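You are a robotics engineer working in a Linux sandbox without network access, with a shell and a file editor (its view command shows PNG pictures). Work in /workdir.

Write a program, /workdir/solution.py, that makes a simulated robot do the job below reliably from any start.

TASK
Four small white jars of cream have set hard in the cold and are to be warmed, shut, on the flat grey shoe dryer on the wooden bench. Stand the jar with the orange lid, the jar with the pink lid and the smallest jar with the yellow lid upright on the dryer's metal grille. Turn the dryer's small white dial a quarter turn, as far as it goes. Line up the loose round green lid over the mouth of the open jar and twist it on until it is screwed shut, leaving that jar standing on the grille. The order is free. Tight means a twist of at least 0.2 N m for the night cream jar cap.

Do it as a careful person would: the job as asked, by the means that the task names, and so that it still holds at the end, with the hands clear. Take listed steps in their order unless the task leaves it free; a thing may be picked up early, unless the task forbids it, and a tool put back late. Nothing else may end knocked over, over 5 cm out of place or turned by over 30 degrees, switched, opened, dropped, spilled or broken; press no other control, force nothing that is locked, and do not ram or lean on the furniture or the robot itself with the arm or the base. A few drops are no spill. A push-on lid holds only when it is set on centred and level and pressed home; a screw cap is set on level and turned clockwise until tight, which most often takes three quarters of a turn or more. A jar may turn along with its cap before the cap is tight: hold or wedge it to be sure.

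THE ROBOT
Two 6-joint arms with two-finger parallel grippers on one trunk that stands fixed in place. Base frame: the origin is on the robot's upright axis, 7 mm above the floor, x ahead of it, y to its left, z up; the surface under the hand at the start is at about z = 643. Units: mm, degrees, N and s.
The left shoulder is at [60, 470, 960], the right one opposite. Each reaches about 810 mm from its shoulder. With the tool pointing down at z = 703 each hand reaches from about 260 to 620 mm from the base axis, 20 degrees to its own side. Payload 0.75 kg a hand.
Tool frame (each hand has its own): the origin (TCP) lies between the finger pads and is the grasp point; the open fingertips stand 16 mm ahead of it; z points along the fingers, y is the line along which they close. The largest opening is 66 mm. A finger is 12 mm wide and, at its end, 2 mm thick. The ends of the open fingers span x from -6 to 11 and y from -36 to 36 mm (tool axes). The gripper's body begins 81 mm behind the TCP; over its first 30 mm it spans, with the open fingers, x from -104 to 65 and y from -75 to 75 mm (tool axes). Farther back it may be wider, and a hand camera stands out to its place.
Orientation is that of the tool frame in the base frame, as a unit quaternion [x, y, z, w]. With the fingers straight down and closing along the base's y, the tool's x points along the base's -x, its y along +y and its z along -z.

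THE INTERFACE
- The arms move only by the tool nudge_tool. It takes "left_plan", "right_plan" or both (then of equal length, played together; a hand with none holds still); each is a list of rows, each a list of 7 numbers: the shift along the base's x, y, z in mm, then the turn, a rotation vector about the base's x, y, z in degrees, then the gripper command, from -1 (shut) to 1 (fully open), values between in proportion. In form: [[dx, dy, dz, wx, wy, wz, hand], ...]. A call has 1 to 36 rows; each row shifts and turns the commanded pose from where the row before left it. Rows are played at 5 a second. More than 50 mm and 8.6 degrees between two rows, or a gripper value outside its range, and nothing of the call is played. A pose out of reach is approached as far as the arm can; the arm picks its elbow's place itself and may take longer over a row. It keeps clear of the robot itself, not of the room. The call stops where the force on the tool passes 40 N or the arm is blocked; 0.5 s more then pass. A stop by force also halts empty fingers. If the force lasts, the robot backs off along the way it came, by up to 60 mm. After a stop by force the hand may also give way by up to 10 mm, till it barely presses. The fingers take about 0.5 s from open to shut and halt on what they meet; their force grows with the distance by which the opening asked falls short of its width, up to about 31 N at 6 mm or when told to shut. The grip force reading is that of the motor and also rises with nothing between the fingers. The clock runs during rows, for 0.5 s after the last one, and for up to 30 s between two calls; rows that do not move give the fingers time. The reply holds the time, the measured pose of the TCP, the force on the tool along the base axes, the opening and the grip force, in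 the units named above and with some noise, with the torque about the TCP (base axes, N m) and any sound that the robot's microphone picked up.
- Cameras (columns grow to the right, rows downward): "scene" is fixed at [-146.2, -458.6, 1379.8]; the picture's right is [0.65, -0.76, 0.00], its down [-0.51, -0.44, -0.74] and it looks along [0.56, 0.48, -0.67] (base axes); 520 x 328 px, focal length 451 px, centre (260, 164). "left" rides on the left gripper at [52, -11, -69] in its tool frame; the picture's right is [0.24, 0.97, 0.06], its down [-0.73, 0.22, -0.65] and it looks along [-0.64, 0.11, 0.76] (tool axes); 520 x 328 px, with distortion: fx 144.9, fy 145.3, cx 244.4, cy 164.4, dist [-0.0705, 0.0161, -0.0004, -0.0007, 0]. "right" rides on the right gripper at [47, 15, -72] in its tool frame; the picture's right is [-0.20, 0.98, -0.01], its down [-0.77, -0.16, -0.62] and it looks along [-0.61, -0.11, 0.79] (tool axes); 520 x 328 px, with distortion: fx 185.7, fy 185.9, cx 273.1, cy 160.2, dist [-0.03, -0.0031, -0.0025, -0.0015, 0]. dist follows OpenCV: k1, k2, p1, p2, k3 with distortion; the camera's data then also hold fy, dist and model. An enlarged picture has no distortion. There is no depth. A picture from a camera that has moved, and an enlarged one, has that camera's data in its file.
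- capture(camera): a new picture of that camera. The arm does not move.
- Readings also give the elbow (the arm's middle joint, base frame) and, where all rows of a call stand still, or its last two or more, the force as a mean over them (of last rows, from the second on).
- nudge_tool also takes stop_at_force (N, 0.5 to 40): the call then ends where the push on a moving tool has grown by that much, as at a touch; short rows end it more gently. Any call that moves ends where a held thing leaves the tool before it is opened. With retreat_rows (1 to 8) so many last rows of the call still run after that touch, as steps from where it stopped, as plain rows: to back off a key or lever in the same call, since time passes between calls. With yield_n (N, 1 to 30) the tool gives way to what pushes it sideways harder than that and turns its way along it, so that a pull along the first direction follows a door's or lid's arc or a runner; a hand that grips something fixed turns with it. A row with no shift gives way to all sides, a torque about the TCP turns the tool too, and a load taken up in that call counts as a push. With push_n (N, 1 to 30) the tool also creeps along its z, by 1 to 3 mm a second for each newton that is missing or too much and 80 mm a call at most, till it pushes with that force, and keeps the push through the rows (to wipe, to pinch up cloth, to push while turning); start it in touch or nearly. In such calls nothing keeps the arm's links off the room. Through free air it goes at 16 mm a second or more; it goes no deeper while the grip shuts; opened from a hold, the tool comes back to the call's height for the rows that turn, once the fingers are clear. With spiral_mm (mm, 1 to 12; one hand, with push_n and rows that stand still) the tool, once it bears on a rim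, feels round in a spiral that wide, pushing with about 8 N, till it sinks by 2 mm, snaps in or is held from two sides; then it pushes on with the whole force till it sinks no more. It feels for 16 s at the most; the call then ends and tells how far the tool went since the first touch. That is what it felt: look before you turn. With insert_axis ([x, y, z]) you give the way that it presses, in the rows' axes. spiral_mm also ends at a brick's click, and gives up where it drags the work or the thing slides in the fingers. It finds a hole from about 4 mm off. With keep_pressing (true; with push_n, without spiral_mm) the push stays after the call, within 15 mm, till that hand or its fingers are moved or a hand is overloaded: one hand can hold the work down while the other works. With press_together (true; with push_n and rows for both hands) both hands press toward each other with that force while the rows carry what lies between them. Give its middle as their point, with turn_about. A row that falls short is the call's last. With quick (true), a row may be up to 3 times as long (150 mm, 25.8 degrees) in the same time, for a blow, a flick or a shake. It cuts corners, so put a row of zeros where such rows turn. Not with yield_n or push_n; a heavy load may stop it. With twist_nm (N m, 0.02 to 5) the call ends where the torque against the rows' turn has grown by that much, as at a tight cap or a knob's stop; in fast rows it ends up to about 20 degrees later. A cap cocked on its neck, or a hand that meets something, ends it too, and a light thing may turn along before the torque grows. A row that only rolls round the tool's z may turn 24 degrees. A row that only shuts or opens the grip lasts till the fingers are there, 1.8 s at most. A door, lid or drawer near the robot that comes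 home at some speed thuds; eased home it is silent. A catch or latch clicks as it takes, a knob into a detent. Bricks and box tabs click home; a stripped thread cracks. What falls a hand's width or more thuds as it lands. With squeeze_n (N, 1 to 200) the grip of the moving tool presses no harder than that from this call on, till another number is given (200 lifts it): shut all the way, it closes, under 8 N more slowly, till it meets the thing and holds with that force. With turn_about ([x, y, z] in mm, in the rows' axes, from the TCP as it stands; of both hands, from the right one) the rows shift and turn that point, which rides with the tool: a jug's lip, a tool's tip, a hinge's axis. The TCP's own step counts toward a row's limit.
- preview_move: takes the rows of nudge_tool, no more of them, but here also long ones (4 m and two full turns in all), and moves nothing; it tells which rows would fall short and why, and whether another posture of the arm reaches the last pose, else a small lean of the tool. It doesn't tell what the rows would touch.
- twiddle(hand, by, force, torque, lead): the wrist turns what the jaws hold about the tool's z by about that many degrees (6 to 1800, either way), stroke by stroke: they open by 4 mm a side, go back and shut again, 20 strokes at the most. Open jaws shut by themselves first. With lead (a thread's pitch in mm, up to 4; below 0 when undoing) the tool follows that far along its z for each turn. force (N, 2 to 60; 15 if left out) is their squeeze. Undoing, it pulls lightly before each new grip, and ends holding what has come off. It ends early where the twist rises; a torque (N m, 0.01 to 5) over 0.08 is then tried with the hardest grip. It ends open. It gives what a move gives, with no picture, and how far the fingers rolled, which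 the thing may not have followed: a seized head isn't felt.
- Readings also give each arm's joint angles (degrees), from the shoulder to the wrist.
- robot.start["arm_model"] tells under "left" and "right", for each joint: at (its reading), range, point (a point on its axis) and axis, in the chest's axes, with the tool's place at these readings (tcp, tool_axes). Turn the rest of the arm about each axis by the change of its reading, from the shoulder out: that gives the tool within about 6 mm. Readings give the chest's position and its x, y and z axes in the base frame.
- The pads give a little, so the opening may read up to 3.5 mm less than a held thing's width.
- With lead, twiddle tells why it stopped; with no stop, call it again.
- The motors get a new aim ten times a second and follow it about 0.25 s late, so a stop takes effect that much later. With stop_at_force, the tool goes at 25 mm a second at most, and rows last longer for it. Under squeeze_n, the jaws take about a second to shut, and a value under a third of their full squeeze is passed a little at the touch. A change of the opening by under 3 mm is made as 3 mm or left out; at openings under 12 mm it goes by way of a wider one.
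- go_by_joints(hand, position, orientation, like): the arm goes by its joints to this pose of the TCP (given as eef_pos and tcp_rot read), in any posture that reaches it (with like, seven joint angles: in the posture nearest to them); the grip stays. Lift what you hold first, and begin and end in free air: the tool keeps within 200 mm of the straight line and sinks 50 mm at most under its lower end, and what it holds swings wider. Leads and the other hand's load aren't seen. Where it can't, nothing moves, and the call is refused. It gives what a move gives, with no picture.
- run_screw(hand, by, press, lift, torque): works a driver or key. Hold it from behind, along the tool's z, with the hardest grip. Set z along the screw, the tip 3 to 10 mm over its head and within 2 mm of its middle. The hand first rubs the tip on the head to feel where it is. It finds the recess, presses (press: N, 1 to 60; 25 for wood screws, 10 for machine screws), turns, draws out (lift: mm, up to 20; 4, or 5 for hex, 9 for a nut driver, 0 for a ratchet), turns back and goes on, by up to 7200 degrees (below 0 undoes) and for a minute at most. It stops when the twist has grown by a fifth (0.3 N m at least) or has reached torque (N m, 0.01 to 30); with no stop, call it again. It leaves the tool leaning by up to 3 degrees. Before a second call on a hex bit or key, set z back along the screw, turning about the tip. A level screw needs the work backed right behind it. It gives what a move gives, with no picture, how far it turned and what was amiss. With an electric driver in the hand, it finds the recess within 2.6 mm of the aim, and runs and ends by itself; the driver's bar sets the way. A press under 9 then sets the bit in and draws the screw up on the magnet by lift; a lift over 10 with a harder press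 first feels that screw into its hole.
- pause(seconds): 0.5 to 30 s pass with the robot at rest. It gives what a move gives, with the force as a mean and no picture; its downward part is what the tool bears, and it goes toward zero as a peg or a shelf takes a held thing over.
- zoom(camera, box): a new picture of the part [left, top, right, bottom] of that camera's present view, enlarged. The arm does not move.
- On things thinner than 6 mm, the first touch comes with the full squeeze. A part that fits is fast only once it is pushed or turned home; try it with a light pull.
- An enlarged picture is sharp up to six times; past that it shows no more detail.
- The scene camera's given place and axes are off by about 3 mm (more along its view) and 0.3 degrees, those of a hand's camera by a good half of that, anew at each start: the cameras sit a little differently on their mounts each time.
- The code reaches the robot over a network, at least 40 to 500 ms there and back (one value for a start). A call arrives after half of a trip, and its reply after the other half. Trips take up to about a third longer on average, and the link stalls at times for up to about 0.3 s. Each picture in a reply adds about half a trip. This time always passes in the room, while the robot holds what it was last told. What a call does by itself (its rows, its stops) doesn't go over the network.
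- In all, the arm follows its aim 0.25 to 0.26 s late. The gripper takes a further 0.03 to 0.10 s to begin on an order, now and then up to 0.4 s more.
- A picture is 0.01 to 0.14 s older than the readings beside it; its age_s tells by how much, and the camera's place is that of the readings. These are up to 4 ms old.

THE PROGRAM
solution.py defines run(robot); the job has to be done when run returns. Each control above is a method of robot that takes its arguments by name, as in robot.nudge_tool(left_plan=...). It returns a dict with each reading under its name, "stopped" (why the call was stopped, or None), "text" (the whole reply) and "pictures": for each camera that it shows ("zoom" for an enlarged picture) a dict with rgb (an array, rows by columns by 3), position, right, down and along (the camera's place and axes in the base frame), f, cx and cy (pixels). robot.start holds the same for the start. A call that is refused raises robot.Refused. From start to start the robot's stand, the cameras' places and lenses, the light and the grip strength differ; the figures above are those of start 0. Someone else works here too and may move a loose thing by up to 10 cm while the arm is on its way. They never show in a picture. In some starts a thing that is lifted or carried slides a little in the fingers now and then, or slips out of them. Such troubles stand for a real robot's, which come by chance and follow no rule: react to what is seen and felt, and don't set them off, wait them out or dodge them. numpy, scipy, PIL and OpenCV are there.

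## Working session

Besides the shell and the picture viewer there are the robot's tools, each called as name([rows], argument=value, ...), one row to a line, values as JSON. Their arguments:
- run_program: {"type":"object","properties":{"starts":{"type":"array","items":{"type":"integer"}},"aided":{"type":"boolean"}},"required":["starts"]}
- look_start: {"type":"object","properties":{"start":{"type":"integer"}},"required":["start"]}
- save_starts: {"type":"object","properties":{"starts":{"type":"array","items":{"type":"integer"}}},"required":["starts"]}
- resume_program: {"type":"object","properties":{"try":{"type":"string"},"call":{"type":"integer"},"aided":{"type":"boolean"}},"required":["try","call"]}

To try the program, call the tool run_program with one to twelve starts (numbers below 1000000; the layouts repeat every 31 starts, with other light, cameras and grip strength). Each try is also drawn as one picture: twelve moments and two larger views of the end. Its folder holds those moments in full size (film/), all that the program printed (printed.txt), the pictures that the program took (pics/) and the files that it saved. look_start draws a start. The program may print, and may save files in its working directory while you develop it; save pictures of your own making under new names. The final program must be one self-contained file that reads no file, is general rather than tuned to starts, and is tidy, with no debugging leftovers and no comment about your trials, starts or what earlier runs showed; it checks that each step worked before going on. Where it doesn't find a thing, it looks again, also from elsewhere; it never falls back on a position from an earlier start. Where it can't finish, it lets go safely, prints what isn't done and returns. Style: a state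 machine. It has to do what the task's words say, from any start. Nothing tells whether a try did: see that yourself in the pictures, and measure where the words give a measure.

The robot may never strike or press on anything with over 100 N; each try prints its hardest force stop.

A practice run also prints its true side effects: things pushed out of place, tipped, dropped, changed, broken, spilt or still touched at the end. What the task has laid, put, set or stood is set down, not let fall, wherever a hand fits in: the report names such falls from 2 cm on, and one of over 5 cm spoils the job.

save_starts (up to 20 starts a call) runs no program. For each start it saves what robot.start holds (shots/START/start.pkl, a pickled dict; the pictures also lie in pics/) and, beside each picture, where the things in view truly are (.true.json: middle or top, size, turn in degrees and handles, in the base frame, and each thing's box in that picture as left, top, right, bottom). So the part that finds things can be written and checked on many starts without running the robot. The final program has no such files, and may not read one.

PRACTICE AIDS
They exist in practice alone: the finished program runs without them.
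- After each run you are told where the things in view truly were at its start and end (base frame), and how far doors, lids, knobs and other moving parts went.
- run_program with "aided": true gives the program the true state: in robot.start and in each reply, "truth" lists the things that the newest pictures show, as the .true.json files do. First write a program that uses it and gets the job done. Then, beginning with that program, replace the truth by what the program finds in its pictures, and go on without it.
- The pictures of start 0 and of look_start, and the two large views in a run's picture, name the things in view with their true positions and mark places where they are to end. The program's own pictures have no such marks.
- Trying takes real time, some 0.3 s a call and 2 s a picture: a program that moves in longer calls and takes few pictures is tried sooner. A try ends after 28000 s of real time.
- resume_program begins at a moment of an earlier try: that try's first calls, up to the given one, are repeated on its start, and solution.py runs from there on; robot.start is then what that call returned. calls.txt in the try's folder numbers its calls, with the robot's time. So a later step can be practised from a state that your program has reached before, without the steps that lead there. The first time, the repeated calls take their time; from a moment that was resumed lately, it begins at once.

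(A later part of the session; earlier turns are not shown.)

run_program(starts=[300,301,302,303,304,305,306,307,308,309,310,311])

```text
start 300: the program ran to its end; ended at 385 s after 264 calls; force stops 0; side effects: none; picture: runs/063_start300/film.png
truly, at the start (base frame, mm): chest rub jar middle [317.0, -428.0, 666.0], turned 173.0 degrees; shoe dryer grille top [469.0, -149.0, 690.0], turned -94.0 degrees; lip balm jar middle [426.0, -444.0, 655.0], turned 174.0 degrees; face cream jar middle [373.0, 48.0, 665.0], turned 178.0 degrees; shoe dryer dial middle [347.0, -326.0, 740.0], turned to 0.0 degrees (shut 0.0, open 90.0); night cream jar middle [380.0, -63.0, 717.0], turned 176.0 degrees; face cream jar cap middle [373.0, 48.0, 687.0], turned 178.0 degrees; chest rub jar cap middle [317.0, -428.0, 689.0], turned 173.0 degrees; night cream jar cap middle [368.0, -233.0, 696.0], turned 176.0 degrees; lip balm jar cap middle [426.0, -444.0, 667.0], turned 174.0 degrees; shoe polisher switch middle [347.0, -612.0, 730.0], slid to -0.0 (shut 0.0, open 12.0); shoe dryer middle [467.0, -184.0, 685.0], turned -94.0 degrees; shoe polisher middle [417.0, -717.0, 740.0], turned -94.0 degrees; rubber duck middle [646.0, 26.0, 678.0], turned -174.0 degrees; shoe dryer plug middle [674.0, -443.0, 840.0], turned -94.0 degrees; shoe dryer cord middle [650.0, -426.0, 696.0]
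truly, at the end (base frame, mm): chest rub jar middle [483.0, -207.0, 716.0], turned 79.0 degrees; shoe dryer grille top [469.0, -149.0, 690.0], turned -94.0 degrees; lip balm jar middle [380.0, -182.0, 705.0], turned -148.0 degrees; face cream jar middle [492.0, -59.0, 715.0], turned -119.0 degrees; shoe dryer dial middle [347.0, -326.0, 740.0], turned to 90.0 degrees (shut 0.0, open 90.0); night cream jar middle [376.0, -57.0, 717.0], turned 59.0 degrees; lip balm jar cap middle [380.0, -182.0, 717.0], turned -148.0 degrees; chest rub jar cap middle [483.0, -207.0, 739.0], turned 79.0 degrees; shoe polisher switch middle [347.0, -612.0, 730.0], slid to -0.0 (shut 0.0, open 12.0); night cream jar cap middle [376.0, -57.0, 742.0], turned -103.0 degrees; shoe dryer middle [467.0, -184.0, 685.0], turned -94.0 degrees; shoe polisher middle [417.0, -717.0, 740.0], turned -94.0 degrees; shoe dryer plug middle [674.0, -443.0, 840.0], turned -94.0 degrees
truly, parts that move: shoe dryer dial turns from 0 (shut) to 90 (open) degrees: 0 at the start, 0 to 90 on the way, 90 at the end; shoe polisher switch slides from 0 (shut) to 12 (open) mm: -0 at the start, -0 to -0 on the way, -0 at the end; polisher brush turns from 0 (shut) to 360 (open) degrees: 0 at the start, 0 to 0 on the way, 0 at the end
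the lid takes a twist of 0.34 N m
the dial stands at 89 degrees

start 301: the program ran to its end; ended at 324 s after 223 calls; force stops 0; side effects: none; picture: runs/063_start301/film.png
truly, at the start (base frame, mm): chest rub jar middle [275.0, -734.0, 682.0], turned 128.0 degrees; shoe dryer grille top [580.0, -590.0, 707.0], turned -131.0 degrees; lip balm jar middle [366.0, -797.0, 671.0], turned 125.0 degrees; face cream jar middle [623.0, -374.0, 681.0], turned 136.0 degrees; shoe dryer dial middle [376.0, -659.0, 756.0], turned to 0.0 degrees (shut 0.0, open 90.0); night cream jar middle [560.0, -467.0, 734.0], turned 139.0 degrees; night cream jar cap middle [449.0, -596.0, 713.0], turned 139.0 degrees; face cream jar cap middle [623.0, -374.0, 703.0], turned 136.0 degrees; shoe dryer middle [557.0, -617.0, 702.0], turned -131.0 degrees; chest rub jar cap middle [275.0, -734.0, 705.0], turned 128.0 degrees
truly, at the end (base frame, mm): chest rub jar middle [523.0, -619.0, 732.0], turned 162.0 degrees; shoe dryer grille top [579.0, -590.0, 707.0], turned -131.0 degrees; lip balm jar middle [603.0, -555.0, 721.0], turned 164.0 degrees; face cream jar middle [486.0, -536.0, 731.0], turned -103.0 degrees; shoe dryer dial middle [375.0, -659.0, 756.0], turned to 90.0 degrees (shut 0.0, open 90.0); night cream jar middle [565.0, -461.0, 734.0], turned 10.0 degrees; face cream jar cap middle [486.0, -536.0, 753.0], turned -103.0 degrees; night cream jar cap middle [565.0, -461.0, 759.0], turned -165.0 degrees; chest rub jar cap middle [523.0, -619.0, 755.0], turned 162.0 degrees
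truly, parts that move: shoe dryer dial turns from 0 (shut) to 90 (open) degrees: 0 at the start, 0 to 90 on the way, 90 at the end
the lid takes a twist of 0.29 N m
the dial stands at 90 degrees

start 302: the program ran to its end; ended at 287 s after 224 calls; force stops 0; side effects: none; picture: runs/063_start302/film.png
truly, at the start (base frame, mm): chest rub jar middle [272.0, -605.0, 683.0], turned 131.0 degrees; shoe dryer grille top [569.0, -458.0, 707.0], turned -130.0 degrees; lip balm jar middle [353.0, -688.0, 672.0], turned 131.0 degrees; face cream jar middle [603.0, -232.0, 682.0], turned 139.0 degrees; shoe dryer dial middle [366.0, -530.0, 757.0], turned to 0.0 degrees (shut 0.0, open 90.0); night cream jar middle [547.0, -336.0, 734.0], turned 140.0 degrees; night cream jar cap middle [438.0, -467.0, 713.0], turned 140.0 degrees; chest rub jar cap middle [272.0, -605.0, 706.0], turned 131.0 degrees; shoe dryer middle [546.0, -485.0, 702.0], turned -130.0 degrees; face cream jar cap middle [603.0, -232.0, 704.0], turned 139.0 degrees; lip balm jar cap middle [353.0, -688.0, 684.0], turned 131.0 degrees
truly, at the end (base frame, mm): chest rub jar middle [510.0, -488.0, 733.0], turned 171.0 degrees; shoe dryer grille top [569.0, -458.0, 707.0], turned -130.0 degrees; lip balm jar middle [602.0, -538.0, 722.0], turned 161.0 degrees; face cream jar middle [620.0, -420.0, 732.0], turned 91.0 degrees; shoe dryer dial middle [366.0, -530.0, 757.0], turned to 90.0 degrees (shut 0.0, open 90.0); night cream jar middle [545.0, -333.0, 734.0], turned 11.0 degrees; chest rub jar cap middle [510.0, -488.0, 756.0], turned 171.0 degrees; night cream jar cap middle [545.0, -333.0, 759.0], turned -140.0 degrees; shoe dryer middle [546.0, -485.0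, 702.0], turned -130.0 degrees; shoe polisher switch middle [197.0, -760.0, 747.0], slid to -0.0 (shut 0.0, open 12.0); face cream jar cap middle [620.0, -420.0, 754.0], turned 91.0 degrees; lip balm jar cap middle [602.0, -538.0, 734.0], turned 161.0 degrees; shoe dryer plug middle [561.0, -816.0, 857.0], turned -130.0 degrees
truly, parts that move: shoe dryer dial turns from 0 (shut) to 90 (open) degrees: 0 at the start, 0 to 90 on the way, 90 at the end; shoe polisher switch slides from 0 (shut) to 12 (open) mm: -0 at the start, -0 to -0 on the way, -0 at the end; polisher brush turns from 0 (shut) to 360 (open) degrees: 0 at the start, 0 to 0 on the way, 0 at the end
the lid takes a twist of 0.32 N m
the dial stands at 90 degrees

start 303: the program ran to its end; ended at 506 s after 378 calls; force stops 0; side effects: none; picture: runs/063_start303/film.png
truly, at the start (base frame, mm): chest rub jar middle [332.0, -359.0, 666.0], turned -162.0 degrees; shoe dryer grille top [448.0, -55.0, 690.0], turned -86.0 degrees; lip balm jar middle [468.0, -350.0, 655.0], turned 165.0 degrees; face cream jar middle [318.0, 130.0, 665.0], turned -177.0 degrees; shoe dryer dial middle [351.0, -247.0, 740.0], turned to 0.0 degrees (shut 0.0, open 90.0); night cream jar middle [347.0, 18.0, 718.0], turned -176.0 degrees; shoe dryer plug middle [690.0, -318.0, 840.0], turned -86.0 degrees; lip balm jar cap middle [468.0, -350.0, 667.0], turned 165.0 degrees; chest rub jar cap middle [332.0, -359.0, 689.0], turned -162.0 degrees; face cream jar cap middle [318.0, 130.0, 687.0], turned -177.0 degrees; shoe polisher switch middle [390.0, -530.0, 730.0], slid to -0.0 (shut 0.0, open 12.0); shoe polisher middle [474.0, -625.0, 740.0], turned -86.0 degrees; shoe dryer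 cord middle [664.0, -304.0, 697.0]; night cream jar cap middle [360.0, -151.0, 697.0], turned -176.0 degrees; shoe dryer middle [450.0, -90.0, 685.0], turned -86.0 degrees; polisher brush middle [479.0, -699.0, 775.0], turned to 0.0 degrees (shut 0.0, open 360.0)
truly, at the end (base frame, mm): chest rub jar middle [428.0, -116.0, 716.0], turned 179.0 degrees; shoe dryer grille top [448.0, -55.0, 690.0], turned -86.0 degrees; lip balm jar middle [351.0, -162.0, 705.0], turned -144.0 degrees; face cream jar middle [437.0, 42.0, 715.0], turned -132.0 degrees; shoe dryer dial middle [351.0, -247.0, 740.0], turned to 90.0 degrees (shut 0.0, open 90.0); night cream jar middle [337.0, -6.0, 718.0], turned -155.0 degrees; shoe polisher switch middle [390.0, -530.0, 730.0], slid to -0.0 (shut 0.0, open 12.0); shoe polisher middle [474.0, -625.0, 740.0], turned -86.0 degrees; polisher brush middle [479.0, -699.0, 775.0], turned to 0.0 degrees (shut 0.0, open 360.0); night cream jar cap middle [337.0, -6.0, 742.0], turned 53.0 degrees; lip balm jar cap middle [351.0, -162.0, 717.0], turned -144.0 degrees; face cream jar cap middle [437.0, 42.0, 737.0], turned -132.0 degrees; shoe dryer plug middle [690.0, -318.0, 840.0], turned -86.0 degrees
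truly, parts that move: shoe dryer dial turns from 0 (shut) to 90 (open) degrees: 0 at the start, 0 to 90 on the way, 90 at the end; shoe polisher switch slides from 0 (shut) to 12 (open) mm: -0 at the start, -0 to -0 on the way, -0 at the end; polisher brush turns from 0 (shut) to 360 (open) degrees: 0 at the start, 0 to 0 on the way, 0 at the end
the lid takes a twist of 0.30 N m
the dial stands at 89 degrees

start 304: the program ran to its end; ended at 406 s after 234 calls; force stops 0; side effects: none; picture: runs/063_start304/film.png
truly, at the start (base frame, mm): chest rub jar middle [336.0, -448.0, 675.0], turned -175.0 degrees; shoe dryer grille top [462.0, -135.0, 699.0], turned -88.0 degrees; lip balm jar middle [462.0, -436.0, 664.0], turned -165.0 degrees; face cream jar middle [333.0, 56.0, 674.0], turned 178.0 degrees; shoe dryer dial middle [357.0, -323.0, 749.0], turned to 0.0 degrees (shut 0.0, open 90.0); night cream jar middle [365.0, -58.0, 726.0], turned -178.0 degrees; face cream jar cap middle [333.0, 56.0, 696.0], turned 178.0 degrees; chest rub jar cap middle [336.0, -448.0, 698.0], turned -175.0 degrees; night cream jar cap middle [369.0, -228.0, 706.0], turned -178.0 degrees; lip balm jar cap middle [462.0, -436.0, 676.0], turned -165.0 degrees; shoe dryer middle [463.0, -170.0, 694.0], turned -88.0 degrees; shoe polisher middle [462.0, -705.0, 749.0], turned -88.0 degrees; shoe dryer plug middle [692.0, -409.0, 849.0], turned -88.0 degrees; rubber duck middle [645.0, 56.0, 687.0], turned 159.0 degrees
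truly, at the end (base frame, mm): chest rub jar middle [437.0, -197.0, 725.0], turned -144.0 degrees; shoe dryer grille top [462.0, -135.0, 699.0], turned -88.0 degrees; lip balm jar middle [540.0, -213.0, 714.0], turned -142.0 degrees; face cream jar middle [474.0, -36.0, 724.0], turned -131.0 degrees; shoe dryer dial middle [357.0, -323.0, 749.0], turned to 90.0 degrees (shut 0.0, open 90.0); night cream jar middle [363.0, -50.0, 726.0], turned 61.0 degrees; night cream jar cap middle [363.0, -50.0, 751.0], turned -108.0 degrees
truly, parts that move: shoe dryer dial turns from 0 (shut) to 90 (open) degrees: 0 at the start, 0 to 90 on the way, 90 at the end; shoe polisher switch slides from 0 (shut) to 12 (open) mm: -0 at the start, -0 to -0 on the way, -0 at the end
the lid takes a twist of 0.35 N m
the dial stands at 89 degrees

start 305: the program ran to its end; ended at 437 s after 348 calls; force stops 1, the hardest at 40 N; side effects: none; picture: runs/063_start305/film.png
truly, at the start (base frame, mm): chest rub jar middle [396.0, -373.0, 671.0], turned -160.0 degrees; shoe dryer grille top [509.0, -80.0, 695.0], turned -88.0 degrees; lip balm jar middle [499.0, -372.0, 660.0], turned -168.0 degrees; face cream jar middle [384.0, 108.0, 670.0], turned 178.0 degrees; shoe dryer dial middle [406.0, -269.0, 745.0], turned to 0.0 degrees (shut 0.0, open 90.0); night cream jar middle [412.0, -4.0, 722.0], turned -178.0 degrees; night cream jar cap middle [418.0, -173.0, 702.0], turned -178.0 degrees; chest rub jar cap middle [396.0, -373.0, 694.0], turned -160.0 degrees; lip balm jar cap middle [499.0, -372.0, 672.0], turned -168.0 degrees; face cream jar cap middle [384.0, 108.0, 692.0], turned 178.0 degrees; shoe dryer middle [511.0, -115.0, 690.0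], turned -88.0 degrees; shoe polisher switch middle [434.0, -553.0, 735.0], slid to -0.0 (shut 0.0, open 12.0); shoe dryer plug middle [742.0, -352.0, 845.0], turned -88.0 degrees; shoe polisher middle [515.0, -650.0, 745.0], turned -88.0 degrees; rubber duck middle [619.0, 113.0, 683.0], turned 157.0 degrees; shoe dryer cord middle [717.0, -337.0, 701.0]
truly, at the end (base frame, mm): chest rub jar middle [466.0, -143.0, 721.0], turned 163.0 degrees; shoe dryer grille top [509.0, -80.0, 695.0], turned -88.0 degrees; lip balm jar middle [403.0, -85.0, 710.0], turned -72.0 degrees; face cream jar middle [541.0, 23.0, 720.0], turned -103.0 degrees; shoe dryer dial middle [406.0, -269.0, 745.0], turned to 90.0 degrees (shut 0.0, open 90.0); night cream jar middle [422.0, -1.0, 722.0], turned 28.0 degrees; shoe polisher switch middle [434.0, -553.0, 735.0], slid to -0.0 (shut 0.0, open 12.0); chest rub jar cap middle [466.0, -143.0, 744.0], turned 163.0 degrees; lip balm jar cap middle [403.0, -85.0, 722.0], turned -72.0 degrees; shoe polisher middle [515.0, -650.0, 745.0], turned -88.0 degrees
truly, parts that move: shoe dryer dial turns from 0 (shut) to 90 (open) degrees: 0 at the start, 0 to 90 on the way, 90 at the end; shoe polisher switch slides from 0 (shut) to 12 (open) mm: -0 at the start, -0 to -0 on the way, -0 at the end
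a stroke ends early: stopped in row 1 (right hand): the force on the tool passed its limit at 40 N (the readings are from after the stop); the commanded pose is now the measured one
the lid takes a twist of 0.28 N m
the dial stands at 90 degrees

start 306: the program ran to its end; ended at 302 s after 217 calls; force stops 0; side effects: none; picture: runs/063_start306/film.png
truly, at the start (base frame, mm): chest rub jar middle [275.0, -586.0, 679.0], turned 144.0 degrees; shoe dryer grille top [562.0, -449.0, 703.0], turned -130.0 degrees; lip balm jar middle [367.0, -676.0, 668.0], turned 130.0 degrees; face cream jar middle [603.0, -233.0, 678.0], turned 144.0 degrees; shoe dryer dial middle [360.0, -521.0, 753.0], turned to 0.0 degrees (shut 0.0, open 90.0); night cream jar middle [540.0, -327.0, 730.0], turned 140.0 degrees; night cream jar cap middle [432.0, -458.0, 710.0], turned 140.0 degrees; chest rub jar cap middle [275.0, -586.0, 702.0], turned 144.0 degrees; shoe dryer middle [540.0, -476.0, 698.0], turned -130.0 degrees; lip balm jar cap middle [367.0, -676.0, 680.0], turned 130.0 degrees; face cream jar cap middle [603.0, -233.0, 700.0], turned 144.0 degrees; shoe dryer plug middle [556.0, -807.0, 853.0], turned -130.0 degrees
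truly, at the end (base frame, mm): chest rub jar middle [506.0, -479.0, 729.0], turned -9.0 degrees; shoe dryer grille top [562.0, -449.0, 703.0], turned -130.0 degrees; lip balm jar middle [593.0, -527.0, 718.0], turned 159.0 degrees; face cream jar middle [585.0, -413.0, 728.0], turned -134.0 degrees; shoe dryer dial middle [360.0, -521.0, 753.0], turned to 90.0 degrees (shut 0.0, open 90.0); night cream jar middle [546.0, -319.0, 730.0], turned 12.0 degrees; chest rub jar cap middle [506.0, -479.0, 752.0], turned -9.0 degrees; night cream jar cap middle [546.0, -319.0, 755.0], turned -139.0 degrees; face cream jar cap middle [585.0, -413.0, 750.0], turned -134.0 degrees; shoe dryer middle [540.0, -476.0, 698.0], turned -130.0 degrees; shoe polisher switch middle [192.0, -753.0, 743.0], slid to -0.0 (shut 0.0, open 12.0); lip balm jar cap middle [593.0, -527.0, 730.0], turned 159.0 degrees; shoe dryer plug middle [556.0, -807.0, 853.0], turned -130.0 degrees
truly, parts that move: shoe dryer dial turns from 0 (shut) to 90 (open) degrees: 0 at the start, 0 to 90 on the way, 90 at the end; polisher brush turns from 0 (shut) to 360 (open) degrees: 0 at the start, 0 to 0 on the way, 0 at the end; shoe polisher switch slides from 0 (shut) to 12 (open) mm: -0 at the start, -0 to -0 on the way, -0 at the end
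the lid takes a twist of 0.36 N m
the dial stands at 89 degrees

start 307: the program ran to its end; ended at 454 s after 270 calls; force stops 0; side effects: none; picture: runs/063_start307/film.png
truly, at the start (base frame, mm): chest rub jar middle [360.0, -384.0, 668.0], turned -172.0 degrees; shoe dryer grille top [453.0, -69.0, 693.0], turned -86.0 degrees; lip balm jar middle [468.0, -365.0, 657.0], turned 166.0 degrees; face cream jar middle [325.0, 116.0, 667.0], turned 179.0 degrees; shoe dryer dial middle [358.0, -262.0, 742.0], turned to 0.0 degrees (shut 0.0, open 90.0); night cream jar middle [352.0, 4.0, 720.0], turned -176.0 degrees; shoe polisher switch middle [398.0, -544.0, 733.0], slid to -0.0 (shut 0.0, open 12.0); chest rub jar cap middle [360.0, -384.0, 692.0], turned -172.0 degrees; lip balm jar cap middle [468.0, -365.0, 670.0], turned 166.0 degrees; shoe polisher middle [482.0, -638.0, 743.0], turned -86.0 degrees; face cream jar cap middle [325.0, 116.0, 690.0], turned 179.0 degrees; shoe dryer plug middle [697.0, -331.0, 843.0], turned -86.0 degrees; night cream jar cap middle [365.0, -166.0, 699.0], turned -176.0 degrees; shoe dryer middle [456.0, -104.0, 688.0], turned -86.0 degrees; polisher brush middle [488.0, -712.0, 778.0], turned to 0.0 degrees (shut 0.0, open 360.0); shoe dryer cord middle [671.0, -317.0, 699.0]
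truly, at the end (base frame, mm): chest rub jar middle [434.0, -130.0, 718.0], turned -145.0 degrees; shoe dryer grille top [453.0, -69.0, 693.0], turned -86.0 degrees; lip balm jar middle [358.0, -176.0, 707.0], turned -133.0 degrees; face cream jar middle [462.0, 32.0, 717.0], turned -125.0 degrees; shoe dryer dial middle [357.0, -262.0, 742.0], turned to 90.0 degrees (shut 0.0, open 90.0); night cream jar middle [361.0, 20.0, 720.0], turned 64.0 degrees; lip balm jar cap middle [358.0, -176.0, 720.0], turned -133.0 degrees; chest rub jar cap middle [434.0, -130.0, 742.0], turned -145.0 degrees; night cream jar cap middle [361.0, 20.0, 745.0], turned -100.0 degrees; shoe polisher switch middle [398.0, -544.0, 733.0], slid to -0.0 (shut 0.0, open 12.0); shoe dryer middle [456.0, -104.0, 688.0], turned -86.0 degrees
truly, parts that move: shoe dryer dial turns from 0 (shut) to 90 (open) degrees: 0 at the start, 0 to 90 on the way, 90 at the end; shoe polisher switch slides from 0 (shut) to 12 (open) mm: -0 at the start, -0 to -0 on the way, -0 at the end; polisher brush turns from 0 (shut) to 360 (open) degrees: 0 at the start, 0 to 0 on the way, 0 at the end
the lid takes a twist of 0.30 N m
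the dial stands at 89 degrees

start 308: the program ran to its end; ended at 380 s after 250 calls; force stops 0; side effects: none; picture: runs/063_start308/film.png
truly, at the start (base frame, mm): chest rub jar middle [351.0, -446.0, 667.0], turned 161.0 degrees; shoe dryer grille top [466.0, -143.0, 692.0], turned -90.0 degrees; lip balm jar middle [459.0, -430.0, 656.0], turned -161.0 degrees; face cream jar middle [363.0, 46.0, 666.0], turned 166.0 degrees; shoe dryer dial middle [357.0, -329.0, 741.0], turned to 0.0 degrees (shut 0.0, open 90.0); night cream jar middle [370.0, -64.0, 719.0], turned -180.0 degrees; face cream jar cap middle [363.0, 46.0, 688.0], turned 166.0 degrees; chest rub jar cap middle [351.0, -446.0, 690.0], turned 161.0 degrees; lip balm jar cap middle [459.0, -430.0, 668.0], turned -161.0 degrees; night cream jar cap middle [371.0, -234.0, 698.0], turned -180.0 degrees; shoe dryer plug middle [691.0, -421.0, 842.0], turned -90.0 degrees; shoe polisher switch middle [378.0, -614.0, 732.0], slid to -0.0 (shut 0.0, open 12.0); shoe dryer middle [466.0, -178.0, 687.0], turned -90.0 degrees; shoe polisher middle [455.0, -713.0, 742.0], turned -90.0 degrees; shoe dryer cord middle [666.0, -406.0, 698.0]; rubber duck middle [618.0, 43.0, 679.0], turned -180.0 degrees
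truly, at the end (base frame, mm): chest rub jar middle [439.0, -203.0, 717.0], turned -169.0 degrees; shoe dryer grille top [466.0, -143.0, 692.0], turned -90.0 degrees; lip balm jar middle [542.0, -222.0, 706.0], turned 160.0 degrees; face cream jar middle [488.0, -60.0, 716.0], turned -143.0 degrees; shoe dryer dial middle [357.0, -329.0, 741.0], turned to 90.0 degrees (shut 0.0, open 90.0); night cream jar middle [371.0, -50.0, 719.0], turned 61.0 degrees; chest rub jar cap middle [439.0, -203.0, 740.0], turned -169.0 degrees; night cream jar cap middle [371.0, -50.0, 744.0], turned -109.0 degrees; shoe dryer middle [466.0, -178.0, 687.0], turned -90.0 degrees
truly, parts that move: shoe dryer dial turns from 0 (shut) to 90 (open) degrees: 0 at the start, 0 to 90 on the way, 90 at the end; shoe polisher switch slides from 0 (shut) to 12 (open) mm: -0 at the start, -0 to -0 on the way, -0 at the end; polisher brush turns from 0 (shut) to 360 (open) degrees: 0 at the start, 0 to 0 on the way, 0 at the end
the lid takes a twist of 0.33 N m
the dial stands at 91 degrees

start 309: the program ran to its end; ended at 459 s after 309 calls; force stops 0; side effects: none; picture: runs/063_start309/film.png
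truly, at the start (base frame, mm): chest rub jar middle [388.0, -384.0, 668.0], turned 180.0 degrees; shoe dryer grille top [506.0, -91.0, 693.0], turned -90.0 degrees; lip balm jar middle [495.0, -406.0, 657.0], turned 168.0 degrees; face cream jar middle [382.0, 98.0, 667.0], turned -167.0 degrees; shoe dryer dial middle [398.0, -277.0, 742.0], turned to 0.0 degrees (shut 0.0, open 90.0); night cream jar middle [411.0, -12.0, 720.0], turned -180.0 degrees; chest rub jar cap middle [388.0, -384.0, 691.0], turned 180.0 degrees; lip balm jar cap middle [495.0, -406.0, 669.0], turned 168.0 degrees; night cream jar cap middle [412.0, -182.0, 699.0], turned -180.0 degrees; shoe dryer plug middle [732.0, -370.0, 843.0], turned -90.0 degrees; face cream jar cap middle [382.0, 98.0, 689.0], turned -167.0 degrees; shoe polisher switch middle [418.0, -562.0, 733.0], slid to -0.0 (shut 0.0, open 12.0); shoe dryer middle [507.0, -126.0, 688.0], turned -90.0 degrees; shoe dryer cord middle [707.0, -354.0, 699.0]; shoe polisher middle [496.0, -661.0, 743.0], turned -90.0 degrees; polisher brush middle [496.0, -736.0, 778.0], turned to 0.0 degrees (shut 0.0, open 360.0)
truly, at the end (base frame, mm): chest rub jar middle [483.0, -149.0, 718.0], turned 145.0 degrees; shoe dryer grille top [507.0, -91.0, 693.0], turned -90.0 degrees; lip balm jar middle [402.0, -192.0, 707.0], turned -135.0 degrees; face cream jar middle [521.0, 10.0, 717.0], turned -90.0 degrees; shoe dryer dial middle [398.0, -277.0, 742.0], turned to 90.0 degrees (shut 0.0, open 90.0); night cream jar middle [421.0, -10.0, 720.0], turned 61.0 degrees; lip balm jar cap middle [402.0, -192.0, 719.0], turned -135.0 degrees; shoe polisher switch middle [418.0, -562.0, 733.0], slid to -0.0 (shut 0.0, open 12.0); chest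 rub jar cap middle [483.0, -149.0, 741.0], turned 145.0 degrees; shoe polisher middle [496.0, -661.0, 743.0], turned -90.0 degrees; night cream jar cap middle [421.0, -10.0, 745.0], turned -113.0 degrees; shoe dryer middle [507.0, -126.0, 688.0], turned -90.0 degrees
truly, parts that move: shoe dryer dial turns from 0 (shut) to 90 (open) degrees: 0 at the start, 0 to 90 on the way, 90 at the end; shoe polisher switch slides from 0 (shut) to 12 (open) mm: -0 at the start, -0 to -0 on the way, -0 at the end; polisher brush turns from 0 (shut) to 360 (open) degrees: 0 at the start, 0 to 0 on the way, 0 at the end
the lid takes a twist of 0.31 N m
the dial stands at 90 degrees

start 310: the program ran to its end; ended at 485 s after 362 calls; force stops 1, the hardest at 40 N; side effects: none; picture: runs/063_start310/film.png
truly, at the start (base frame, mm): chest rub jar middle [382.0, -360.0, 668.0], turned -165.0 degrees; shoe dryer grille top [492.0, -51.0, 693.0], turned -85.0 degrees; lip balm jar middle [501.0, -360.0, 657.0], turned -158.0 degrees; face cream jar middle [363.0, 136.0, 667.0], turned -175.0 degrees; shoe dryer dial middle [398.0, -245.0, 742.0], turned to 0.0 degrees (shut 0.0, open 90.0); night cream jar middle [390.0, 20.0, 720.0], turned -175.0 degrees; chest rub jar cap middle [382.0, -360.0, 691.0], turned -165.0 degrees; lip balm jar cap middle [501.0, -360.0, 669.0], turned -158.0 degrees; night cream jar cap middle [405.0, -149.0, 699.0], turned -175.0 degrees; shoe dryer plug middle [738.0, -311.0, 843.0], turned -85.0 degrees; shoe polisher switch middle [441.0, -527.0, 733.0], slid to -0.0 (shut 0.0, open 12.0); shoe dryer middle [495.0, -86.0, 688.0], turned -85.0 degrees; face cream jar cap middle [363.0, 136.0, 689.0],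 turned -175.0 degrees; shoe dryer cord middle [712.0, -298.0, 699.0]; shoe polisher middle [526.0, -620.0, 743.0], turned -85.0 degrees; polisher brush middle [532.0, -694.0, 778.0], turned to -0.0 degrees (shut 0.0, open 360.0)
truly, at the end (base frame, mm): chest rub jar middle [472.0, -112.0, 718.0], turned 167.0 degrees; shoe dryer grille top [492.0, -51.0, 693.0], turned -85.0 degrees; lip balm jar middle [395.0, -161.0, 707.0], turned -99.0 degrees; face cream jar middle [503.0, 47.0, 717.0], turned -100.0 degrees; shoe dryer dial middle [398.0, -245.0, 742.0], turned to 90.0 degrees (shut 0.0, open 90.0); night cream jar middle [402.0, 23.0, 720.0], turned 4.0 degrees; shoe polisher switch middle [441.0, -527.0, 733.0], slid to -0.0 (shut 0.0, open 12.0); shoe polisher middle [526.0, -620.0, 743.0], turned -85.0 degrees; polisher brush middle [532.0, -694.0, 778.0], turned to -0.0 degrees (shut 0.0, open 360.0); lip balm jar cap middle [395.0, -161.0, 719.0], turned -99.0 degrees; night cream jar cap middle [402.0, 23.0, 745.0], turned -151.0 degrees
truly, parts that move: shoe dryer dial turns from 0 (shut) to 90 (open) degrees: 0 at the start, 0 to 90 on the way, 90 at the end; shoe polisher switch slides from 0 (shut) to 12 (open) mm: -0 at the start, -0 to -0 on the way, -0 at the end; polisher brush turns from 0 (shut) to 360 (open) degrees: -0 at the start, -0 to -0 on the way, -0 at the end
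a stroke ends early: stopped in row 5 (right hand): the force on the tool passed its limit at 40 N (the readings are from after the stop); the commanded pose is now the measured one
the lid takes a twist of 0.30 N m
the dial stands at 90 degrees

start 311: the program ran to its end; ended at 382 s after 324 calls; force stops 0; side effects: none; picture: runs/063_start311/film.png
truly, at the start (base frame, mm): chest rub jar middle [415.0, -341.0, 668.0], turned -155.0 degrees; shoe dryer grille top [491.0, -31.0, 693.0], turned -83.0 degrees; lip balm jar middle [523.0, -325.0, 657.0], turned -170.0 degrees; shoe dryer dial middle [405.0, -228.0, 742.0], turned to 0.0 degrees (shut 0.0, open 90.0); night cream jar middle [387.0, 37.0, 720.0], turned -173.0 degrees; chest rub jar cap middle [415.0, -341.0, 691.0], turned -155.0 degrees; shoe polisher switch middle [457.0, -508.0, 733.0], slid to -0.0 (shut 0.0, open 12.0); face cream jar cap middle [341.0, 146.0, 689.0], turned -166.0 degrees; lip balm jar cap middle [523.0, -325.0, 669.0], turned -170.0 degrees; shoe polisher middle [545.0, -598.0, 743.0], turned -83.0 degrees; night cream jar cap middle [408.0, -132.0, 699.0], turned -173.0 degrees; shoe dryer plug middle [747.0, -282.0, 843.0], turned -83.0 degrees; rubber duck middle [591.0, 168.0, 680.0], turned -179.0 degrees; shoe dryer middle [496.0, -66.0, 688.0], turned -83.0 degrees; polisher brush middle [554.0, -672.0, 778.0], turned to 0.0 degrees (shut 0.0, open 360.0); shoe dryer cord middle [720.0, -269.0, 699.0]
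truly, at the end (base frame, mm): chest rub jar middle [457.0, -115.0, 718.0], turned -174.0 degrees; shoe dryer grille top [491.0, -31.0, 693.0], turned -83.0 degrees; lip balm jar middle [390.0, -63.0, 707.0], turned 174.0 degrees; face cream jar middle [474.0, 67.0, 717.0], turned -130.0 degrees; shoe dryer dial middle [404.0, -228.0, 742.0], turned to 90.0 degrees (shut 0.0, open 90.0); night cream jar middle [377.0, 37.0, 720.0], turned 64.0 degrees; shoe polisher switch middle [457.0, -508.0, 733.0], slid to -0.0 (shut 0.0, open 12.0); chest rub jar cap middle [457.0, -115.0, 741.0], turned -174.0 degrees; night cream jar cap middle [377.0, 37.0, 745.0], turned -114.0 degrees; lip balm jar cap middle [390.0, -63.0, 719.0], turned 174.0 degrees; shoe polisher middle [545.0, -598.0, 743.0], turned -83.0 degrees; face cream jar cap middle [474.0, 67.0, 739.0], turned -130.0 degrees
truly, parts that move: shoe dryer dial turns from 0 (shut) to 90 (open) degrees: 0 at the start, 0 to 90 on the way, 90 at the end; shoe polisher switch slides from 0 (shut) to 12 (open) mm: -0 at the start, -0 to -0 on the way, -0 at the end; polisher brush turns from 0 (shut) to 360 (open) degrees: 0 at the start, 0 to 0 on the way, 0 at the end
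the lid takes a twist of 0.30 N m
the dial stands at 90 degrees
```

```bash
cd /workdir && cmp solution.py tmp/final_063.py && echo same && wc -l solution.py && ls runs | tail -15
```

```text
same
2049 solution.py
062_start199
062_start215
062_start217
063_start300
063_start301
063_start302
063_start303
063_start304
063_start305
063_start306
063_start307
063_start308
063_start309
063_start310
063_start311
```

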